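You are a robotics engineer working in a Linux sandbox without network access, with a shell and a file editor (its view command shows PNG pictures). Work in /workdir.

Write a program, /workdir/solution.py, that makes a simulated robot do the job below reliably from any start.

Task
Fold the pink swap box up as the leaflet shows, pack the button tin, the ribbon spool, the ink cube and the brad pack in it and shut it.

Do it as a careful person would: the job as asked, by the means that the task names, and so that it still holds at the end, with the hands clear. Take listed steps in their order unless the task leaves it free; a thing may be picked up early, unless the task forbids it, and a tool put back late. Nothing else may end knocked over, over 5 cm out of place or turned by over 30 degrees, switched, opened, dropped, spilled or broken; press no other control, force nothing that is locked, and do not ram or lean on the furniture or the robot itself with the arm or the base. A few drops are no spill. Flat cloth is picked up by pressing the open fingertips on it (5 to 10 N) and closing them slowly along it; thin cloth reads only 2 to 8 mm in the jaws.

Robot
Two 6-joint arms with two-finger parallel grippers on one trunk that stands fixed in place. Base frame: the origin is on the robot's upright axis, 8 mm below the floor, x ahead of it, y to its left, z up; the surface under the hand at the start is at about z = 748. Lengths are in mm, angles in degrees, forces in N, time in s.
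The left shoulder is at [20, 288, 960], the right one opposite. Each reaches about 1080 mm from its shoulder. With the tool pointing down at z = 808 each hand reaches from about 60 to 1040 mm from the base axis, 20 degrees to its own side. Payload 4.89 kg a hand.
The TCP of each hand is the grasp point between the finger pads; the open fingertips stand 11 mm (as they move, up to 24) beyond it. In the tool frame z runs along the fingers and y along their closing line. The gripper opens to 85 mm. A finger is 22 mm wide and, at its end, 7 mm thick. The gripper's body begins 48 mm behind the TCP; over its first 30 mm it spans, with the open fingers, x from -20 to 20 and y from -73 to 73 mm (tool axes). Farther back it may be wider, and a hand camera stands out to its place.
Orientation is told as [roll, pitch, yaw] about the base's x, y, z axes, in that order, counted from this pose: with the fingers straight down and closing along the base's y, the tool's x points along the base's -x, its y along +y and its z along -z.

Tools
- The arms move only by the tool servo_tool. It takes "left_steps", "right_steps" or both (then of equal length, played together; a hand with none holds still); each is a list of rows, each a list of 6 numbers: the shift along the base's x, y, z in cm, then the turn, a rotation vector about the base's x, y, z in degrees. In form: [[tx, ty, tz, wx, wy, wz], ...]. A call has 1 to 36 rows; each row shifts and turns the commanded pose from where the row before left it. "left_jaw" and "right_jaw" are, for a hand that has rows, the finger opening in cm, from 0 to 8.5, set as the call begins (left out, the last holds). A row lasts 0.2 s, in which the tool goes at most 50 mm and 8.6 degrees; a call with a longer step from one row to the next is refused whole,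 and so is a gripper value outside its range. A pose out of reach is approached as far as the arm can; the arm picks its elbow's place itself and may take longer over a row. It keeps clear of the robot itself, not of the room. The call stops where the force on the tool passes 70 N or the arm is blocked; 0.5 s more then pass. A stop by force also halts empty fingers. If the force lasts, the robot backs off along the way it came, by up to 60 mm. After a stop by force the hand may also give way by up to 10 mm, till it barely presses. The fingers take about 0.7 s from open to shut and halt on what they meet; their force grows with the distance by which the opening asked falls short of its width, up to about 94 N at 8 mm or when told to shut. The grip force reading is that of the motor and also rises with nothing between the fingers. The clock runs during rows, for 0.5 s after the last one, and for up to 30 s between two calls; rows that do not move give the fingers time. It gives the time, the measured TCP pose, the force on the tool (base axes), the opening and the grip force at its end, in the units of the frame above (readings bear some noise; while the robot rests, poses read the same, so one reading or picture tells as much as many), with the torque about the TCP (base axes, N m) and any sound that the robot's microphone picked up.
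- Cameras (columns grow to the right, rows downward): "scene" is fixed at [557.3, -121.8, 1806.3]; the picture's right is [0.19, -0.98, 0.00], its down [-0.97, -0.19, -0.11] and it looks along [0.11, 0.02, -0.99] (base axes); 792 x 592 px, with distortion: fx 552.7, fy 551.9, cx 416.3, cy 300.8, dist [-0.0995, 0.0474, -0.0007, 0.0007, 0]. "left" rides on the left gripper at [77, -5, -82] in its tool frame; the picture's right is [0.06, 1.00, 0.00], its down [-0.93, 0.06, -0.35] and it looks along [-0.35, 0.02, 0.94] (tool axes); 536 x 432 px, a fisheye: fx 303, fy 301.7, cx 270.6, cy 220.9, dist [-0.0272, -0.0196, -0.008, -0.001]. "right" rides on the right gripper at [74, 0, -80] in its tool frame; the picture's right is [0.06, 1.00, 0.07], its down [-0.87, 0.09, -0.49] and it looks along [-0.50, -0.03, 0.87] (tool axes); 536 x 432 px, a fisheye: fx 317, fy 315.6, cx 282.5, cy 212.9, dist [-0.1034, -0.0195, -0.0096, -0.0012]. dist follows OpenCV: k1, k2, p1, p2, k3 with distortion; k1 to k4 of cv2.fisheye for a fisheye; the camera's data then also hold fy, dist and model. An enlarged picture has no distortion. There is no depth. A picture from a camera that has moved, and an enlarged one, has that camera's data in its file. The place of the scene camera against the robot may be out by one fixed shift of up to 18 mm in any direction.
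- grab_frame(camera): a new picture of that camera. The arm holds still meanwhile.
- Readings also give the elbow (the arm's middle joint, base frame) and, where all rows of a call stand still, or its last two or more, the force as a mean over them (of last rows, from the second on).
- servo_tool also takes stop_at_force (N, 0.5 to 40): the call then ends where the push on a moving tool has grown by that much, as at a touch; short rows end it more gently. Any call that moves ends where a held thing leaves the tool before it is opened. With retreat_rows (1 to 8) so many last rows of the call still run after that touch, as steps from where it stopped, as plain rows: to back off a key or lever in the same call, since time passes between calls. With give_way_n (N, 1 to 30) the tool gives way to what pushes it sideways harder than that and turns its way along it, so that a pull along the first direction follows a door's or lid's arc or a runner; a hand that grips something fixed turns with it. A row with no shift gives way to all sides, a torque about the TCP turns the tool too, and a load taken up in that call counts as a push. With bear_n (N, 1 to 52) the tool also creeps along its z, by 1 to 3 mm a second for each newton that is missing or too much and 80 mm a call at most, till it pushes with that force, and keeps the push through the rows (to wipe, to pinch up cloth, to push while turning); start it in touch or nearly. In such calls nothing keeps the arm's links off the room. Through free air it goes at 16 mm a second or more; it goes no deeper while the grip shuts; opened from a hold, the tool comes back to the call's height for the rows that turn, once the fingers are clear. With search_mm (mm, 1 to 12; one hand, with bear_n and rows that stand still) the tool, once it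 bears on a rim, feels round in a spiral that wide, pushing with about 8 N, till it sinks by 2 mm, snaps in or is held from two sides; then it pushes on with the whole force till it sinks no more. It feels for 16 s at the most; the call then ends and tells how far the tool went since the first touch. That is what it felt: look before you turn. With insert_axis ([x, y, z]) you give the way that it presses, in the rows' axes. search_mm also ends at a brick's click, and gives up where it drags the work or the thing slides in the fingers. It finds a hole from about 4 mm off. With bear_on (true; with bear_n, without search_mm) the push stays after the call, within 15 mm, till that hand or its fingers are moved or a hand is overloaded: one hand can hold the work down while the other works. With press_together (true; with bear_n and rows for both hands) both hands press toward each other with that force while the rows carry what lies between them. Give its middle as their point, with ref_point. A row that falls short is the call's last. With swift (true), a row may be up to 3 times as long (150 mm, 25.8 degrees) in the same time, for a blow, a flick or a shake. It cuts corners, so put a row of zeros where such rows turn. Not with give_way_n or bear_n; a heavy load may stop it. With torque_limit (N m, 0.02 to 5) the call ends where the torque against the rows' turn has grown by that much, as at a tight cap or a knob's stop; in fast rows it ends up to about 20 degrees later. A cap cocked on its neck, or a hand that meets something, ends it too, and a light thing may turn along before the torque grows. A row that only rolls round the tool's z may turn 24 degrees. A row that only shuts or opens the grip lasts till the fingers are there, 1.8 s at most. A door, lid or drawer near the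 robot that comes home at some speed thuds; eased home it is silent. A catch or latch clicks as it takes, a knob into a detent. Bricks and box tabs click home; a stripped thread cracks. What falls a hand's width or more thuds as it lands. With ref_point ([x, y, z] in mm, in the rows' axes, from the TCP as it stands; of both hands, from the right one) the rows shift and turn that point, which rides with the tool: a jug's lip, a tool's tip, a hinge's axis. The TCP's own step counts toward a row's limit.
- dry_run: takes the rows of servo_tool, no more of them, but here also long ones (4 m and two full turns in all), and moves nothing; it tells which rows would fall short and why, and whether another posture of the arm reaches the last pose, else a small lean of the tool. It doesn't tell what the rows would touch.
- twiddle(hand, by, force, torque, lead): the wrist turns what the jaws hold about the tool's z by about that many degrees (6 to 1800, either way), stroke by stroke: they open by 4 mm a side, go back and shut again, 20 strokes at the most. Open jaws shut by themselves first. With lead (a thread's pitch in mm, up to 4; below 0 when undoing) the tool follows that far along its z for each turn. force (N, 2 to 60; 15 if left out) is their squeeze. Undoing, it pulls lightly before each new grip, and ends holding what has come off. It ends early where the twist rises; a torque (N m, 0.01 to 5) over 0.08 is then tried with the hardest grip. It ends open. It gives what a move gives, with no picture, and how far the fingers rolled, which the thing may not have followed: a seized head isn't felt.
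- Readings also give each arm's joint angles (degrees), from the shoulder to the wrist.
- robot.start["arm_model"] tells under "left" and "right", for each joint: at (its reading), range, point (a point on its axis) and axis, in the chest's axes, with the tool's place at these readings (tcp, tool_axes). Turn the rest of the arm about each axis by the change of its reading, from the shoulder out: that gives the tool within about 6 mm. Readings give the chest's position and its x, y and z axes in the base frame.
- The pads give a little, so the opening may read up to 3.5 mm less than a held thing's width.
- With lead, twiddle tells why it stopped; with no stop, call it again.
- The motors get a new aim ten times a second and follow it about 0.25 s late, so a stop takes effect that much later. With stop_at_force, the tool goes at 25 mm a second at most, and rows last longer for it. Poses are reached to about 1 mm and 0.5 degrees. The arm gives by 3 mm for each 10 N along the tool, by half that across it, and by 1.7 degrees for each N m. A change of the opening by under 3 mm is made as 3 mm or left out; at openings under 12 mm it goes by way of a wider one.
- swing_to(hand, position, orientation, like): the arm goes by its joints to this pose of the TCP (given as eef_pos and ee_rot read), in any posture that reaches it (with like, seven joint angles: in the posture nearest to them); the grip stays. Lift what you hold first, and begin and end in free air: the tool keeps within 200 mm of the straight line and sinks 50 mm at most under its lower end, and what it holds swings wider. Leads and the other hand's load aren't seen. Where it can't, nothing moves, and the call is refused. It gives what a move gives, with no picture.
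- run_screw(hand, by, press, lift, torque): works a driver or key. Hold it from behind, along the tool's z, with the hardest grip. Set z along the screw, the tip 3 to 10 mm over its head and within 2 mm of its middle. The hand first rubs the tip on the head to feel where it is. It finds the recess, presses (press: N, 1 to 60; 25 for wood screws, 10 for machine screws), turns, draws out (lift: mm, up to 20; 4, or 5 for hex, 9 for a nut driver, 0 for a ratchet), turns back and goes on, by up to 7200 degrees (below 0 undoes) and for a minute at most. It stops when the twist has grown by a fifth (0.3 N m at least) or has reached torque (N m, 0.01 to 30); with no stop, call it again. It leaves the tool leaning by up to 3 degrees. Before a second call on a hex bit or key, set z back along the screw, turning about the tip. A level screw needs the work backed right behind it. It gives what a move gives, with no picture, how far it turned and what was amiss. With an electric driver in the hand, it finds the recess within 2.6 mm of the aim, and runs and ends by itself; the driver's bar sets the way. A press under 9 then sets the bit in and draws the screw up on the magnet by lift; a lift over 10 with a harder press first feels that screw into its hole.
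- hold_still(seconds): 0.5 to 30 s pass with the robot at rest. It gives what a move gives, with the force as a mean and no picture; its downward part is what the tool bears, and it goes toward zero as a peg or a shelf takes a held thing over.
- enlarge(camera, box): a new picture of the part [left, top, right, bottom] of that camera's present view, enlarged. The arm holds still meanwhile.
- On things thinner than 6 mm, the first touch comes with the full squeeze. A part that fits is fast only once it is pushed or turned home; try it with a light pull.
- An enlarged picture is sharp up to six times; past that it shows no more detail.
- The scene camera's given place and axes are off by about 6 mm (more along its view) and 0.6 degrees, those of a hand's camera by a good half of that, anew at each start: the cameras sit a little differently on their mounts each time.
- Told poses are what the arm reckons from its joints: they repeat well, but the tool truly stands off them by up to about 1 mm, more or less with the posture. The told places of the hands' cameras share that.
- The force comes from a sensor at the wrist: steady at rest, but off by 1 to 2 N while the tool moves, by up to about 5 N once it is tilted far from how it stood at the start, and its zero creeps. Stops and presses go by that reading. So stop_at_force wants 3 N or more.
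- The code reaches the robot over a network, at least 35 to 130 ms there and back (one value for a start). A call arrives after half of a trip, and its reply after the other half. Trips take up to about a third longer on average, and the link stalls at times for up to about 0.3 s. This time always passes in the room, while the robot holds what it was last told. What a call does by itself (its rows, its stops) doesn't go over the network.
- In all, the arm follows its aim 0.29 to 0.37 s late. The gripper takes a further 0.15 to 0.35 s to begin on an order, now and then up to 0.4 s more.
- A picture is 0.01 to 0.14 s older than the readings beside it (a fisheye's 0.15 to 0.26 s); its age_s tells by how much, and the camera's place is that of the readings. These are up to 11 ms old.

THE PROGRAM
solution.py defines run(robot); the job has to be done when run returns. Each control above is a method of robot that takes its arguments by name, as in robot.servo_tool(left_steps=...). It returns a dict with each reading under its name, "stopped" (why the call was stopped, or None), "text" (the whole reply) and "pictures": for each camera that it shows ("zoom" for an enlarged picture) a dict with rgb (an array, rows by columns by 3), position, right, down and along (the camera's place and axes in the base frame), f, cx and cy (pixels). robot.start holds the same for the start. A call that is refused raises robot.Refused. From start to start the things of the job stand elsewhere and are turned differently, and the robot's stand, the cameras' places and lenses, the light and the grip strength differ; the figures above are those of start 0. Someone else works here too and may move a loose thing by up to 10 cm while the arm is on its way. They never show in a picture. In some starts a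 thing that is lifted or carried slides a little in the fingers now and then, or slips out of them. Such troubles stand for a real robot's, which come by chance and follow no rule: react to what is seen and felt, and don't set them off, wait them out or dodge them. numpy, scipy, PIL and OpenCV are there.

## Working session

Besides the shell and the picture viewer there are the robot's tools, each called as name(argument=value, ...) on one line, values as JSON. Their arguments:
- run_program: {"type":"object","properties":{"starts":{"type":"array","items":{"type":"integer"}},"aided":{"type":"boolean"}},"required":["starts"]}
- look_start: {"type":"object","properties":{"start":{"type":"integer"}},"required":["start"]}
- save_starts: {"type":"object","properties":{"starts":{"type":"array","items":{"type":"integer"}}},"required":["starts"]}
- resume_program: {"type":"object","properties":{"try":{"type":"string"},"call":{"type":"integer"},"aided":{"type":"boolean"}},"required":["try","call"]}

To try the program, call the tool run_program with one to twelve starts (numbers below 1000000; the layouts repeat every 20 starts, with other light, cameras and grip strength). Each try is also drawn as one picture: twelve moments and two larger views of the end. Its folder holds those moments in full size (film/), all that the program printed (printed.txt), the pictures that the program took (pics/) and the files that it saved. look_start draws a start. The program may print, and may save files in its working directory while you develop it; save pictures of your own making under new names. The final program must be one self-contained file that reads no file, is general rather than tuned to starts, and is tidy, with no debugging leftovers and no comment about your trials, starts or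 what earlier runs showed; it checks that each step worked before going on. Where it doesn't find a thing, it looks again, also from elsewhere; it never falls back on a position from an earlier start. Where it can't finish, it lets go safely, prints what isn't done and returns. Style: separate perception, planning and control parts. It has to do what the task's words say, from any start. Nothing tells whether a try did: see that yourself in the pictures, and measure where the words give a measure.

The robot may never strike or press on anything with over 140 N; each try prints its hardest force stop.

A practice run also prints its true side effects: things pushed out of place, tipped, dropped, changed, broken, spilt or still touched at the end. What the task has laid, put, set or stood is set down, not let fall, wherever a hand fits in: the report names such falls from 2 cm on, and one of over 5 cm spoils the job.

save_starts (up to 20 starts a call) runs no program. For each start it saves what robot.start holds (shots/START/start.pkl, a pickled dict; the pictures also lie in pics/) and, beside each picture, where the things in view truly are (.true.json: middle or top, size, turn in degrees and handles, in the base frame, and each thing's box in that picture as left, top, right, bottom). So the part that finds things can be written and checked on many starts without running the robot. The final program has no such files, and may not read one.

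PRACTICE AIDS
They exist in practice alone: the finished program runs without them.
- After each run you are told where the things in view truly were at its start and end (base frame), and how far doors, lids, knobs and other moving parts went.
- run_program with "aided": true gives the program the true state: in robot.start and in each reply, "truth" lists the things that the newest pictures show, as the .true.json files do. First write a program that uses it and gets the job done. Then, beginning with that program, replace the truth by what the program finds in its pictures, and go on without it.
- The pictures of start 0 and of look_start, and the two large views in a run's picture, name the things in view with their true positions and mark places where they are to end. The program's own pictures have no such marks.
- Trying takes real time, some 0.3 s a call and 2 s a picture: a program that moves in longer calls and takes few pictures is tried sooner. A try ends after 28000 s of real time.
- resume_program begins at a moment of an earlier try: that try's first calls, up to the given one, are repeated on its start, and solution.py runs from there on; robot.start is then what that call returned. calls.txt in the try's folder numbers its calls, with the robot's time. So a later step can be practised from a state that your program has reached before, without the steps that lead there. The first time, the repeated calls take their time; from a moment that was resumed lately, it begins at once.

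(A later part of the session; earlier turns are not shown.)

```bash
cd /workdir && ls && wc -l src/* && cat mk.sh rs.sh p.sh q.sh mock.sh && cat src/00_head.py src/10_models.py
```

```text
__pycache__
dev
last.sh
mk.sh
mock.sh
p.sh
pics
q.sh
rs.sh
runs
shots
solution.py
src
start0
   111 src/00_head.py
   215 src/10_models.py
   101 src/20_see.py
   248 src/21_seebox.py
   122 src/22_seethings.py
   361 src/30_routes.py
   251 src/40_plan.py
   189 src/50_rig.py
    38 src/55_eyes.py
   480 src/60_job.py
  2116 total
#!/bin/bash
# mk.sh            -> clean solution ; mk.sh dev [FIX] [UNTIL] -> with logging
cd /workdir; cat src/*.py > solution.py
if [ "$1" = dev ]; then cat dev/aid.py dev/wrap.py >> solution.py; echo "FIX=${2:-0};UNTIL='$3'" >> solution.py; fi
python3 -m py_compile solution.py
#!/bin/bash
# rs.sh statefile FIX < main
cd /workdir; ./mk.sh dev ${2:-0}; echo "SAVED='$(base64 -w0 runs/$1.pkl)'" >> solution.py; cat dev/res.py - >> solution.py; python3 -m py_compile solution.py
#!/bin/bash
d=$(ls -d /workdir/runs/*_start$1 | sort -V | tail -1); echo $d; grep -v '^ *$' $d/log.txt | sed 's/  */ /g;s/\[ /[/g' | cut -c1-400
#!/bin/bash
# condensed logs: only steps with retries / stops, plus key numbers
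for s in "$@"; do d=$(ls -d /workdir/runs/*_start$s | sort -V | tail -1); python3 - $d <<'P'
import sys,re
d=sys.argv[1];t=re.sub(r' +',' ',open(d+'/log.txt').read()).replace('[ ','[');S=t.split('\n#')[1:]
print('==',d.split('/')[-1],open(d+'/printed.txt').read().strip()[:90])
head=lambda s:s.split(' t=')[0].strip()
for i,s in enumerate(S):
    nxt=head(S[i+1]) if i+1<len(S) else ''
    retry=re.fullmatch(r'(raise_side \d|(?!raise_side)[a-z_ ]+) \d',nxt)
    odd=retry or 'BLOCKED' in s or 'None' in s or re.search(r'STOP@\d+ (?!.*left the tool)',s) or re.search(r'moved \[[^\]]*\d\d\.',s)
    if odd: print('#'+re.sub(r'\s*\n\s*',' ¶ ',s)[:900])
A=[float(x) for x in re.findall(r'\n L\d+[^\n]*? (0\.\d\d|1\.00) ',t)];G=[float(x) for x in re.findall(r' gl \S+ (\d\.\d\d)',t)]
print('  looks min',min(A,default=0),'glance min',min(G,default=0),'| squeezes',t.count(':squeeze'),'rocks',t.count('clasp+rock'),'| wings',re.findall(r'dwell \S+ \S+[^\n]*?([lr]w=1\d\d)',t),'| end',re.findall(r'\n L\d+([^\n]*)',t)[-1])
P
done
#!/bin/bash
export OMP_NUM_THREADS=1 OPENBLAS_NUM_THREADS=1; cd /workdir
echo ${@:-$(seq 0 19)} | xargs -n1 -P2 python3 dev/mock2.py 2>&1 | grep -v "^ " | tail -40 | sort -sn
"""Fold the pink swap box as its leaflet shows, pack the four supplies in it and shut it.

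Parts: geometry, models (box and arms), perception, planning, control, and the job itself.
Lengths are in mm, angles in degrees, forces in N. A pose is a 4 x 4 matrix in the base frame.
"""
import contextlib
import functools
import itertools
import re
from collections import namedtuple

import cv2
import numpy as np
from scipy import ndimage
from scipy.spatial import cKDTree
from scipy.spatial.transform import Rotation


class Trouble(Exception):
    """The job cannot go on."""


class Blocked(Exception):
    """A step did not go as planned; it may be tried again after a fresh look."""


# ======================================================================================
# Geometry
# ======================================================================================

X, Y, Z = np.eye(3)
DOWN = np.diag([-1.0, 1.0, -1.0, 1.0])


def unit(vector):
    vector = np.asarray(vector, float)
    return vector / np.maximum(np.linalg.norm(vector, axis=-1, keepdims=True), 1e-9)


def cos(degrees):
    return np.cos(np.radians(degrees))


def sin(degrees):
    return np.sin(np.radians(degrees))


def atan2(y, x):
    return np.degrees(np.arctan2(y, x))


def wrap(degrees):
    return (degrees + 180) % 360 - 180


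def shift(x=0.0, y=0.0, z=0.0):
    pose = np.eye(4)
    pose[:3, 3] = x, y, z
    return pose


def turn(axis, degrees=1.0):
    pose = np.eye(4)
    pose[:3, :3] = cv2.Rodrigues(np.radians(degrees) * np.asarray(axis, float))[0]
    return pose


def tilt(degrees, toward=0.0):
    """The turn that makes the z axis lean toward a bearing in the xy plane."""
    return turn([-sin(toward), cos(toward), 0], degrees)


def carry(pose, points):
    return np.asarray(points, float) @ pose[:3, :3].T + pose[:3, 3]


def inverse(pose):
    return np.linalg.inv(pose)


def difference(start, end):
    """The shift and the rotation vector that lead from one pose to another."""
    spin = Rotation.from_matrix(end[:3, :3] @ start[:3, :3].T).as_rotvec(degrees=True)
    return end[:3, 3] - start[:3, 3], spin


def steps(first, last, stride):
    """Even steps from first to last, both included, none longer than stride."""
    return np.linspace(first, last, max(2, int(np.ceil(abs(last - first) / stride)) + 1))


def circle(radius):
    bearings = np.arange(0, 360, 15)[:, None]
    return radius * (cos(bearings) * X + sin(bearings) * Y)


def along_outline(corners, stride):
    """Points round a closed polygon."""
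    corners = np.asarray(corners, float)
    sides = zip(corners, np.roll(corners, -1, axis=0))
    return np.vstack([np.linspace(a, b, int(np.linalg.norm(b - a) / stride) + 1, endpoint=False)
                      for a, b in sides])


def outside(corners, points):
    """How far points lie outside a convex, anticlockwise polygon; below 0 within it."""
    runs = unit(np.roll(corners, -1, axis=0) - corners)
    outward = np.stack([runs[:, 1], -runs[:, 0]], axis=1)
    return (points[..., :2] @ outward.T - (corners * outward).sum(axis=1)).max(axis=-1)


# ======================================================================================
# Model of the box
# ======================================================================================

CARD = 3.0
SIDES = ("left side", "right side")
EARS = ("left front ear", "left back ear", "right front ear", "right back ear")
WINGS = ("left wing", "right wing")
FRONT = ("front wall", "wall top", "inner wall")
TRAY = SIDES + EARS + FRONT

# In the flat blank x runs to its right side and y to the lid, from the middle of the base.
# A panel leaves its hinge along its bearing and ends at its length.
Panel = namedtuple("Panel", "parent hinge bearing length outline")


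def blank_panels():
    def mirrored(points):
        return [(-x, y) for x, y in reversed(points)]

    middle = {
        "base": (None, 0.0, 0, 0.0, [(91.5, -81.5), (91.5, 81.5)]),
        "front wall": ("base", -81.5, -90, 50.2, [(92.5, -131.7), (92.5, -81.5)]),
        "wall top": ("front wall", -131.7, -90, 6.6, [(89.0, -138.3), (89.5, -131.7)]),
        "inner wall": ("wall top", -138.3, -90, 47.2, [(85.4, -185.5), (89.0, -138.3)]),
        "back wall": ("base", 81.5, 90, 50.3, [(92.5, 81.5), (92.5, 131.8)]),
        "lid": ("back wall", 131.8, 90, 152.8, [(87.0, 131.8), (87.0, 284.6)]),
        "flap": ("lid", 284.6, 90, 42.2, [(82.5, 284.6), (70.0, 326.8)]),
    }
    ear = [(95.5, 78.3), (139.7, 78.3), (139.7, 118.5), (129.5, 137.4), (95.5, 137.4)]
    wing = [(87.0, 138.0), (96.0, 139.3), (103.5, 144.0), (111.0, 153.0), (121.0, 168.0),
            (129.2, 184.0), (129.2, 261.5), (87.0, 279.0)]
    side = [(91.5, -78.3), (141.8, -78.3), (141.8, 78.3), (91.5, 78.3)]
    paired = {
        "side": ("base", (91.5, 0.0), 0, 50.3, side),
        "front ear": ("side", (91.5, -78.3), -90, 59.1, [(x, -y) for x, y in reversed(ear)]),
        "back ear": ("side", (91.5, 78.3), 90, 59.1, ear),
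        "wing": ("lid", (87.0, 220.0), 0, 42.2, wing),
    }
    panels = {name: Panel(parent, (0.0, y), bearing, length, np.array(half + mirrored(half)))
              for name, (parent, y, bearing, length, half) in middle.items()}
    for name, (parent, (x, y), bearing, length, outline) in paired.items():
        left, right = SIDES if parent == "side" else (parent, parent)
        panels["left " + name] = Panel(left, (-x, y), 180 - bearing, length,
                                       np.array(mirrored(outline)))
        panels["right " + name] = Panel(right, (x, y), bearing, length, np.array(outline))
    return panels


PANELS = blank_panels()


def on_panel(name, points, margin=0.0):
    """Which points of the flat blank lie on this panel."""
    return outside(PANELS[name].outline, points) <= margin


def panel_points(name, stride=12.0):
    corners = PANELS[name].outline
    low, high = corners.min(axis=0), corners.max(axis=0)
    grid = np.mgrid[low[0]:high[0]:stride, low[1]:high[1]:stride].reshape(2, -1).T
    points = np.vstack([grid[on_panel(name, grid, -stride / 3)], along_outline(corners, stride)])
    return np.column_stack([points, np.zeros(len(points))])


PANEL_POINTS = {name: panel_points(name) for name in PANELS}
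HINGES = {name: shift(*panel.hinge) @ turn(Z, panel.bearing) for name, panel in PANELS.items()}


class Box:
    """Where the box stands (x, y, table height, yaw) and how far each panel is folded."""

    def __init__(self, x, y, z, yaw):
        self.place = np.array([x, y, z, yaw], float)
        self.folds = {name: 0.0 for name in PANELS if name != "base"}

    @property
    def pose(self):
        return shift(*self.place[:3]) @ turn(Z, self.place[3])

    def folded(self, folds):
        box = Box(*self.place)
        box.folds = {**self.folds, **folds}
        return box

    def moved(self, x=0.0, y=0.0, yaw=0.0):
        box = self.folded({})
        box.place += x, y, 0.0, yaw
        return box

    def hinge(self, name):
        """A panel's hinge: x as the unfolded panel would lie, y along the crease, z inside."""
        return self.sheet(PANELS[name].parent) @ HINGES[name]

    def sheet(self, name):
        """The pose that carries a panel's middle plane from the flat blank to where it is."""
        if name == "base":
            return self.pose @ shift(z=CARD / 2)
        return self.hinge(name) @ turn(Y, -self.folds[name]) @ inverse(HINGES[name])

    def reach(self, name, radius=None):
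        """How far out from the base and how high a panel's end, or a point on its way, stands."""
        point = carry(self.sheet(name) @ HINGES[name], (radius or PANELS[name].length) * X)
        while PANELS[name].parent != "base":
            name = PANELS[name].parent
        out, _, height = carry(inverse(self.hinge(name)), point)
        return out, height + CARD / 2

    def points(self, names=PANELS):
        return np.vstack([carry(self.sheet(name), PANEL_POINTS[name]) for name in names])

    def raised_points(self):
        points = self.points()
        return points[points[:, 2] > self.place[2] + 2 * CARD]


# ======================================================================================
# Model of the arms
# ======================================================================================

HANDS = ("left", "right")
OTHER = {"left": "right", "right": "left"}
OPEN = 85.0
HALF_WIDTH, THICKNESS = 11.0, 7.0


def fingertip(gap):
    """How far the fingertips stand beyond the TCP at this opening."""
    return float(np.interp(gap, [0, 20, 40, 60, 75, 85], [23.7, 23.9, 22.2, 18.8, 14.8, 11.0]))


def gripper_balls(gap):
    """Balls (x, y, z, radius) in the tool frame that stand for the gripper and the last link."""
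    tip = fingertip(gap)
    finger = [(gap / 2 + 2, tip - 11, 11), (gap / 2 + 3, tip - 28, 11), (gap / 2 + 17, tip - 54, 20),
              (42 + gap / 8, -58, 22)]
    balls = [(0, side * y, z, radius) for y, z, radius in finger for side in (-1, 1)]
    balls += [(78, 0, -92, 26), (45, 0, -100, 20), (-45, 0, -92, 22)]
    balls += [(0, 0, z, 42) for z in (-85, -120, -160, -200, -240, -270)]
    return np.array(balls, float)


class Arm:
    """Kinematics of one six-joint arm in its elbow-up posture; the right mirrors the left."""

    UPPER, FORE, OFFSET, WRIST, TOOL, TRUNK = 425.0, 392.0, 133.7, 100.0, 242.0, 190.0

    def __init__(self, hand, start):
        model = start["arm_model"][hand]
        self.shoulder = np.add(start["chest position"], model["point"][0])
        self.limits = np.delete(np.array(model["range"]), 2, axis=0)
        self.mirror = np.array([1.0, 1.0 if hand == "left" else -1.0, 1.0])

    def solve(self, poses):
        """Joint angles, the spare reach and the links' places for an array of poses."""
        poses = np.asarray(poses)
        along, camera = poses[..., :3, 2] * self.mirror, poses[..., :3, 0] * self.mirror
        wrist = (poses[..., :3, 3] - self.shoulder) * self.mirror - self.TOOL * along
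        radius = np.maximum(np.hypot(wrist[..., 0], wrist[..., 1]), self.OFFSET)
        swing = -atan2(wrist[..., 1], wrist[..., 0]) - np.degrees(np.arcsin(self.OFFSET / radius))
        ahead = np.stack([cos(swing), -sin(swing), 0 * swing], axis=-1)
        across = np.cross(Z, ahead)
        link = unit(np.cross(along, across))
        knee = wrist - self.WRIST * link
        out, up = (knee * ahead).sum(-1), knee[..., 2]
        span = np.hypot(out, up)
        bend = (span ** 2 - self.UPPER ** 2 - self.FORE ** 2) / (2 * self.UPPER * self.FORE)
        bend = np.degrees(np.arccos(np.clip(bend, -1, 1)))
        rise = atan2(out, up) - atan2(self.FORE * sin(bend), self.UPPER + self.FORE * cos(bend))
        nod = rise + bend + atan2(link[..., 2], (link * ahead).sum(-1))
        wag = np.degrees(np.arccos(np.clip(-(along * across).sum(-1), -1, 1)))
        roll = atan2((np.cross(link, camera) * along).sum(-1), -(link * camera).sum(-1))
        spare = np.minimum(self.UPPER + self.FORE - span, radius - self.TRUNK)
        elbow = self.UPPER * (sin(rise)[..., None] * ahead + cos(rise)[..., None] * Z)
        joints = np.stack([swing, rise, bend, nod, wag, roll], axis=-1)
        return joints, spare, (elbow, knee, link, across)

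    def orientation(self, joints):
        swing, rise, bend, nod, wag, roll = joints
        pose = (turn(Z, -swing) @ turn(Y, rise + bend - nod) @ turn(X, wag - 90) @ turn(Z, roll)
                @ DOWN)
        flip = np.diag([*self.mirror, 1.0])
        return flip @ pose @ flip

    def ease(self, poses):
        """The least margin (mm or degrees) to the arm's limits along a path; below 0 it fails."""
        joints, spare, _ = self.solve(poses)
        margin = np.minimum(joints - self.limits[:, 0], self.limits[:, 1] - joints).min(axis=-1) - 4
        margin = np.minimum(margin, 72 - np.abs(joints[..., 4] - 90))
        margin = np.minimum(margin, spare - 8).min(axis=-1)
        leap = np.abs(np.diff(joints, axis=-2, prepend=joints[..., :1, :])).max(axis=(-1, -2))
        return np.where(leap > 150, np.minimum(margin, -50.0), margin)

    def balls(self, poses, gap):
        """Centres and radii of the balls that stand for the whole arm at each pose."""
        poses = np.asarray(poses)
        elbow, knee, link, across = self.solve(poses)[2]
        end = knee + self.OFFSET * across
        links = [(knee + d * link, 42) for d in (50, 0, -25)]
        links += [(knee + d * across, 42) for d in (60, 110, 155)]
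        links += [(end + (elbow - end) * k / 7 - 7 * across, 44 + 3 * k) for k in range(1, 8)]
        links += [(elbow * k / 4 - 138 * across, 70) for k in range(5)]
        centres = np.stack([centre for centre, _ in links], axis=-2) * self.mirror + self.shoulder
        own = gripper_balls(gap)
        hand = np.einsum("...ij,kj->...ki", poses[..., :3, :3], own[:, :3]) + poses[..., None, :3, 3]
        return (np.concatenate([hand, centres], axis=-2),
                np.concatenate([own[:, 3], [radius for _, radius in links]]))

    def glide(self, start, end, count):
        """A straight way on which the tool turns the way round that the joints allow."""
        first, last = self.solve([start, end])[0]
        return [shift(*(start + k * (end - start))[:3, 3]) @ self.orientation(first + k * (last - first))
                for k in np.arange(1, count + 1) / count]
```

```bash
cd /workdir && cat src/30_routes.py
```

```text
# ======================================================================================
# Planning: the fingers' routes
# ======================================================================================
# A route maps names to legs in the order in which they run. Creases spring back by about
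# two fifths, so each one is bent well past square and held there for some seconds.

Leg = namedtuple("Leg", "poses gap stride swing dwell push limit", defaults=(45.0, 8.0, 0.0, 0.0, 0.0))
ACROSS = turn(Z, 90)
UPRIGHT = {"back wall": 90.0, "lid": 0.0}
LID_AT_REST = {"back wall": 25.0, "lid": 14.0}
TUCK = steps(60.0, 76.0, 2.0)
SLOTS = dict(zip(SUPPLIES, itertools.product((-1, 1), (-25.0, 39.0))))


def touch(frame, point, facing=np.eye(4), spot=(0.0, 0.0, 0.0), gap=0.0):
    """The tool pose that puts a spot of the fingers on a point of the frame.

    The spot is counted from the middle of the fingertips, with y along the closing line and z
    toward the wrist; facing turns these axes against the frame's.
    """
    return frame @ shift(*point) @ facing @ shift(-spot[0], -spot[1], fingertip(gap) - spot[2]) @ DOWN


def above(pose, height):
    return shift(z=height) @ pose


def behind(pose, distance):
    return pose @ shift(z=-distance)


def sweep(hinge, facing, radius, angles, along=0.0):
    """Poses in which the shut fingertips push a panel's outer face round its hinge."""
    poses = []
    for angle in angles:
        panel = hinge @ turn(Y, -angle)
        corner = np.clip(5 * facing[:3, :3].T @ panel[:3, 2], -1, 1) * (HALF_WIDTH, THICKNESS, 0)
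        poses.append(touch(np.eye(4), carry(panel, (radius, along, -CARD / 2)), facing, corner))
    return poses


def bearing_of(frame):
    return turn(Z, atan2(frame[1, 0], frame[0, 0]))


def walk_route(floor, length, gap, roll, hand):
    """Get a flat edge off the table: one finger rubs it up, the other takes it over from below.

    Returns the legs and a function that places the second finger's corner in the hinge's plane.
    """
    half, skew, push = gap / 2 + THICKNESS, 5.0 * 74 / (gap + 14), 4.5
    rise = 2 * half * sin(roll) + 0.6
    edge = np.sqrt(length ** 2 - rise ** 2) - push

    def pose(point, yaw, tip, finger, up=0.0):
        facing = turn(Z, hand * yaw) @ turn(X, hand * tip)
        return touch(floor, point, facing, (-HALF_WIDTH, hand * finger * half, up), gap)

    def first(out, height, yaw=skew, tip=0.0):
        return pose((out, hand * half, height), yaw, tip, 1)

    def second(out, height, up=0.0, level=False):
        return pose((out, spot[1], height), *((0, 0) if level else (-skew, roll)), -1, up)

    spot = edge, hand * half * (1 - 2 * cos(roll)), 0.6
    return {
        "near": Leg([first(length + 5, 95), first(length + 5, 6)], gap),
        "land": Leg([first(length + 5, -2)] * 2, gap, 3.0, push=3.5),
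        "slide": Leg([first(length - push, -2)] * 2, gap, 3.0, push=7.0),
        "rub": Leg([first(edge, rise, skew, roll), first(edge, rise, 0, roll), second(edge, 0.6)],
                   gap, 4.0, 2.5),
    }, second


def side_routes(box, name, bend, dwell):
    hinge, fold = box.hinge(name), box.folds[name]
    floor, facing = hinge @ shift(z=-CARD / 2), bearing_of(hinge)
    ahead = sweep(hinge, facing, 40, steps(max(30, fold - 25), bend, 16))
    back = sweep(hinge, facing, 40, steps(bend - 17, 70, 20))
    finish = {"bend": Leg(ahead, 0.0, dwell=dwell), "leave": Leg(back + [above(back[-1], 60)], 0.0)}
    beside = touch(floor, (60, 0, 10))
    if fold > 20:
        yield {"near": Leg([above(beside, 85), beside], 0.0), **finish}
        return
    for hand in (1, -1):
        route, finger = walk_route(floor, PANELS[name].length, 60.0, 4.5, hand)
        arc = [finger(46 * cos(angle), 46 * sin(angle) - 5) for angle in (20, 30, 45, 60)]
        yield {**route, "raise": Leg(arc, 60.0, 8.0), "regrip": Leg([beside] * 2, 0.0), **finish}


def ear_routes(box, name, bend):
    """Sweep an upright ear round with the flank of the shut fingers.

    Its tip must not dip into the creases under it, so the side is first eased outward, and the
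    fingers push low down and climb as they go.
    """
    side = PANELS[name].parent
    hinge = box.folded({side: 90.0}).hinge(name)
    end = -np.sign(hinge[2, 1])

    def easing(facing, angle):
        return touch(np.eye(4), carry(box.hinge(side) @ turn(Y, -angle), (42, 62 * end, 12)), facing)

    def pushing(facing, angle):
        ear = hinge @ turn(Y, -angle)
        height = np.interp(angle, (-60, 0, 100), (16, 8, 28))
        flank = 12.5 + (50 - height) * max(facing[:3, 2] @ ear[:3, 2], 0)
        return touch(np.eye(4), carry(ear, (45, -height * end, -CARD / 2 - flank)), facing)

    for (lean, toward), yaw in itertools.product(((18, 40), (18, 0), (18, 75), (8, 30), (0, 0)), (0, 90)):
        facing = bearing_of(box.hinge(side)) @ tilt(lean, toward * end) @ turn(Z, yaw)
        ease = [easing(facing, angle) for angle in (112, 80, 86)]
        ahead = [pushing(facing, angle) for angle in steps(box.folds[name] - 22, bend, 16)]
        back = [pushing(facing, angle) for angle in steps(bend - 20, 68, 25)]
        yield {"near": Leg([above(ease[0], 60), *ease, above(ease[-1], 28), above(ahead[0], 58), ahead[0]], 0.0, 30.0),
               "bend": Leg(ahead[1:], 0.0, dwell=5.0, limit=12.0),
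               "leave": Leg(back + [above(back[-1], 70)], 0.0)}


def front_raise_routes(box):
    floor = box.hinge("front wall") @ shift(z=-CARD / 2)
    over = [(53.5, 74), (30.5, 86), (2.5, 90), (-21.5, 84), (-35.5, 70), (-40.5, 56)]
    for hand in (1, -1):
        route, finger = walk_route(floor, 104.0, 42.0, 8.0, hand)
        arc = [finger(*point) for point in ((93.5, 14), (86.5, 28), (76.5, 48))]
        roll = [finger(*point, level=True) for point in over]
        yield {**route,
               "raise": Leg(arc + roll, 42.0, 12.0, 4.0, 3.0),
               "leave": Leg(roll[-2:0:-1] + [finger(70, 80, level=True), finger(75, 125, level=True)],
                            42.0, 22.0)}


def front_lock_routes(box):
    """Roll the wall top and the inner wall over the ears, and clasp them with the tabs over their slots.

    The tabs would wedge on the base under a plain squeeze, so the hand rocks to lift them on.
    """
    def astride(out, height, lean=0.0, gap=0.0):
        return touch(box.hinge("front wall"), (out, aside, height - CARD / 2), tilt(lean) @ ACROSS,
                     (0, gap / 2, 0), gap)

    def spot(wall, over):
        top = min(97, max(over / 2, over - 10))
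        out, height = box.folded(dict(zip(FRONT, (wall, top, over - top)))).reach("inner wall", 35)
        return out + CARD / 2 * sin(wall + over), height - 0.5

    def clasping(over, lean):
        out, height = spot(90, over)
        gap = (1 - out) / cos(lean) + 30 * max(-sin(lean), 0)
        return Leg([astride(out + 1, height, lean, gap)] * 2, gap)

    for aside in (-30, 30):
        bends = (45, 42), (60, 55), (75, 70), (88, 85), (90, 100), (90, 112)
        if box.folds["front wall"] > 80:
            bends = bends[-1:]
            near = Leg([above(astride(*spot(*bends[0]), 20, 52), 110)], 52.0)
        elif box.folds["inner wall"] < 30:
            out = 45 + max(box.reach("inner wall")[0], 0)
            near = Leg([astride(out, height, 20, 52) for height in (135, 78)], 52.0)
        else:
            way, bends = ((-5, 145), (-5, 76), (-57, 75)), bends[3:]
            near = Leg([astride(*point, 32, 70) for point in way], 70.0, 15.0)
        rock = zip(np.linspace(-9, -4, 11), np.clip(np.linspace(-13, 13, 11), -9, 8))
        yield {"near": near,
               "roll": Leg([astride(*spot(*bend), 20, 52) for bend in bends], 52.0, 10.0),
               "turn": clasping(132, 6),
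               "clasp": clasping(150, -8),
               "rock": Leg([astride(out, 24, lean) for out, lean in rock] + [astride(-3.3, 23)], 0.0),
               "squeeze": Leg([astride(-3.3, 23)] * 2, 0.0),
               "ease": Leg([astride(-3.3, 23)] * 5, 9.0),
               "open": Leg([astride(out, 23) for out in (-3.3, -3.3, -3.3, -12, -20)], OPEN),
               "leave": Leg([astride(-20, 135)], OPEN, 25.0)}


def back_routes(box):
    """Lift the flap's edge on an arc that draws in, since the card bends at two creases on the way."""
    floor, (out, height) = box.hinge("back wall") @ shift(z=-CARD / 2), box.reach("flap")
    way = ((8, 243), (15, 244), (25, 243.5), (35, 242), (50, 239), (65, 234), (76, 229), (85, 225), (93, 222))
    for hand in (1, -1):
        route, finger = walk_route(floor, 245.8, 60.0, 12.0, hand)
        arc = [finger(radius * cos(angle), radius * sin(angle), 14) for angle, radius in way
               if radius * cos(angle) < out - 4]
        if height > 20:
            route = {"near": Leg([finger(out + 14, height + 80), finger(out + 14, height, 16)], 60.0)}
        yield {**route,
               "raise": Leg(arc, 60.0, 20.0, 4.0, 2.0),
               "leave": Leg(arc[-2:-6:-1] + [finger(215, 135), finger(245, 150), finger(245, 220)], 60.0)}


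def wall_share(box):
    """The part of the lid's swing that the back wall's crease takes; the lid's own takes the rest."""
    wall, lid = box.folds["back wall"], box.folds["lid"]
    return np.clip(wall / max(wall + lid, 1), 0.25, 0.85)


def lid_raised(box, angle):
    wall = wall_share(box) * angle
    return box.folded({"back wall": wall, "lid": angle - wall})


def lid_routes(box):
    """Push the half-raised lid upright with one open finger and pinch it from above."""
    hinge, rest = box.hinge("back wall"), box.folds["back wall"] + box.folds["lid"]

    def hooking(angle, clear=0.0):
        out, height = lid_raised(box, angle).reach("flap")
        return touch(hinge, (out + clear, 0, height), ACROSS, (0, -OPEN / 2, 25), OPEN)

    out, height = lid_raised(box, 90).reach("lid", 132)
    hold = touch(hinge, (out, 0, height - CARD / 2), ACROSS)
    yield {"near": Leg([above(hooking(rest, 14), 75), hooking(rest, 14)], OPEN),
           "raise": Leg([hooking(angle) for angle in steps(rest, 79, 8)], OPEN, 25.0),
           "narrow": Leg([above(hold, 35)] * 3, 16.0, 4.0),
           "lower": Leg([hold], 16.0, 12.0),
           "pinch": Leg([hold] * 3, 0.0)}


def slide_routes(box, move):
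    """Take the box by a raised side and slide it over the table."""
    for name, lean in itertools.product(SIDES, (0, 20, -20)):
        if box.folds[name] > 75:
            start = touch(box.hinge(name), (0, 0, 28), tilt(lean, 90) @ ACROSS)
            end = shift(*move) @ start
            yield {"near": Leg([above(start, 90), start], 40.0, 30.0),
                   "pinch": Leg([start] * 3, 0.0),
                   "slide": Leg([end], 0.0, 15.0),
                   "open": Leg([end] * 3, 40.0),
                   "leave": Leg([above(end, 90)], 40.0)}


def spin_leg(box, pose, yaw, move):
    """Slide the held box, then turn it about the middle of its base."""
    grip = inverse(box.pose) @ pose
    return Leg([box.moved(*move[:2], part).pose @ grip for part in steps(0, yaw, 7.9)], 0.0, 15.0)


def wing_routes(box, name):
    hinge, bend = box.hinge(name), 162
    for lean in (55, 65):
        facing = bearing_of(hinge) @ tilt(lean) @ ACROSS
        ahead = sweep(hinge, facing, 34, steps(box.folds[name] - 40, bend, 16))
        back = sweep(hinge, facing, 34, steps(bend - 20, 70, 25))
        yield {"near": Leg([behind(ahead[0], 90), ahead[0]], 0.0),
               "bend": Leg(ahead[1:], 0.0, dwell=5.0, limit=14.0),
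               "leave": Leg(back + [behind(back[-1], 110)], 0.0)}


def flap_bend_route(box, pose):
    """Slide the pinch up from the lid to the flap and break the flap's crease by swinging the lid back."""
    names, pinch = ("back wall", "lid", "flap"), above(pose, 36)
    grip = inverse(box.sheet("flap")) @ pinch

    def swing(first, last):
        return [box.folded(dict(zip(names, folds))).sheet("flap") @ grip
                for folds in np.linspace(first, last, 14)]

    bent, eased = (8, 16, 118), (64, 16, 60)
    back = swing(bent, eased)[1::2] + swing(eased, (36, 16, 66))[4::3]
    return {"loosen": Leg([pose] * 2, 12.0),
            "slide": Leg([pinch], 12.0, 12.0),
            "pinch": Leg([pinch] * 3, 0.0),
            "bend": Leg(swing([box.folds[name] for name in names], bent), 0.0, dwell=4.0),
            "back": Leg(back, 0.0),
            "open": Leg(back[-1:] * 2, 60.0),
            "leave": Leg([behind(back[-1], 80)], 60.0)}


def shut_routes(box):
    """Swing the lid over with one open finger, so that the other comes to stand behind the back wall.

    The wings pass over the back ears only while that wall stands, so it is pushed upright first,
    and the stiffer its crease, the more the hand leans to back it up early.
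    """
    back, hinge = box.hinge("back wall"), box.folded(UPRIGHT).hinge("lid")
    rest, span = box.folds["back wall"] + box.folds["lid"], OPEN + THICKNESS

    def hooking(angle, clear=0.0):
        out, height = lid_raised(box, angle).reach("lid")
        return touch(back, (out + clear, 0, height), tilt(15) @ ACROSS, (0, OPEN / 2 + 12, 24), OPEN)

    def finger(out, height, lean):
        return touch(back, (out, 0, height), tilt(lean) @ ACROSS, (0, OPEN / 2 + THICKNESS, 0), OPEN)

    def pushing(fold):
        lean = np.interp(fold, (TUCK[0], 90), (38, 9))
        reach = (span * cos(lean) - 3) / sin(fold)
        return finger(*carry(inverse(back) @ hinge @ turn(Y, -fold), (reach, 0, -CARD / 2))[::2], lean)

    stand, steep = lid_raised(box, 90).reach("lid")[0] + 12, np.interp(wall_share(box), (0.35, 0.65), (55, 42))
    out, height = 4 - span * cos(steep), 40 + span * sin(steep)
    rise = [hooking(angle) for angle in np.arange(rest, 82, 9)]
    over = [finger(0, 65, 25), finger(-18, 98, 38), finger(out + 13, height, steep), finger(out, height, steep)]
    down = [pushing(fold) for fold in steps(TUCK[-1], 90, 3)]
    yield {"near": Leg([above(hooking(rest, 18), 110), hooking(rest, 18)], OPEN),
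           "right": Leg(rise + [finger(stand + 10, 130, 18), finger(stand, 43, 18), finger(2, 43, 18)],
                        OPEN, 18.0, dwell=3.0),
           "swing": Leg(over + [pushing(TUCK[0])], OPEN, 22.0),
           "enter": Leg([pushing(fold) for fold in TUCK], OPEN),
           "down": Leg(down, OPEN),
           "leave": Leg([shift(*(out * back[:3, 0] + up * Z)) @ down[-1] for out, up in ((8, 25), (90, 130))],
                        OPEN, 30.0)}


def tuck_route(box, hold):
    """From its hold on the front wall, the other hand bends the flap in and leads it behind that wall."""
    facing = hold @ DOWN
    facing[:3, 3] = 0
    aside = carry(inverse(box.pose) @ hold, (0, 0, fingertip(0)))[0]

    def pushing(lid, flaps):
        return sweep(box.folded({"back wall": 88.5, "lid": lid + 1.5}).hinge("flap"), facing, 27, flaps, -aside)

    lead = [pushing(lid, [124])[0] for lid in TUCK]
    press = touch(box.pose, (aside, -52, 53), turn(Z, -box.place[3]) @ facing)
    away = shift(*(-22 * box.pose[:3, 1] + 12 * Z)) @ lead[-1]
    return {"near": Leg([behind(hold, 30), behind(hold, 70), *pushing(TUCK[0], [box.folds["flap"] - 25])], 0.0),
            "bend": Leg(pushing(TUCK[0], steps(box.folds["flap"] - 10, 124, 10)), 0.0),
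            "enter": Leg(lead, 0.0),
            "away": Leg([away, above(away, 35)], 0.0, 15.0),
            "press": Leg([above(press, 30), above(press, 8), above(press, 3), above(press, -3)], 0.0, 30.0),
            "leave": Leg([above(press, 10), behind(press, 120)], 0.0)}


def base_holds(box, bearings=range(0, 360, 45)):
    """Poses in which shut fingertips stand on the base, leaning toward one of the bearings."""
    grid = itertools.product((-42, 0, 42), (-36, 0, 36), (18, 28, 38), bearings, range(0, 360, 90))
    return np.array([touch(box.pose, (x, y, CARD + sin(lean) * (THICKNESS if roll % 180 else HALF_WIDTH)),
                           turn(Z, toward) @ tilt(lean) @ turn(Z, roll))
                     for x, y, lean, toward, roll in grid])


def tab_press(box, hold):
    """A hold on the base, moved to the wall top at the end toward which the hand leans."""
    local = inverse(box.pose) @ hold
    x, y, _ = carry(local, fingertip(0) * Z)
    return box.pose @ shift(-62 * np.sign(local[0, 2]) - x, -76 - y, 50.2) @ local


def wall_holds(box):
    """Poses in which the end of the shut fingers bears on the front wall's outer top edge."""
    grid = itertools.product((-20, 0, 20), (30, 36), (0, 180))
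    return np.array([touch(box.pose, (x, -83, 53), turn(Z, -90) @ tilt(lean) @ ACROSS, (0, -2, 0)) @ turn(Z, roll)
                     for x, lean, roll in grid])


def slot(box, name):
    """Where a supply is to stand in the box, clear of the wings and the flap."""
    side, row = SLOTS[name]
    return box.pose @ shift(side * (52 - SUPPLIES[name].width / 2), row, CARD)


def grips(box, item):
    """Pairs of poses in which to take a supply and to set it down in its slot."""
    kind = SUPPLIES[item.name]
    turns = range(0, 360, 30 if kind.round else 90 if kind.width == kind.length else 180)
    for cant, lean, yaw, facing in itertools.product((0, 10, -10), (0, 13, -13, 26, -26), turns, (90, 270)):
        grip = touch(np.eye(4), (0, 0, 3.5 + HALF_WIDTH * abs(sin(lean))), tilt(lean), gap=kind.width)
        take = shift(*item.place) @ turn(Z, item.yaw + yaw) @ turn(X, cant) @ grip
        yield above(take, 30 * abs(sin(cant))), slot(box, item.name) @ turn(Z, facing) @ grip
```

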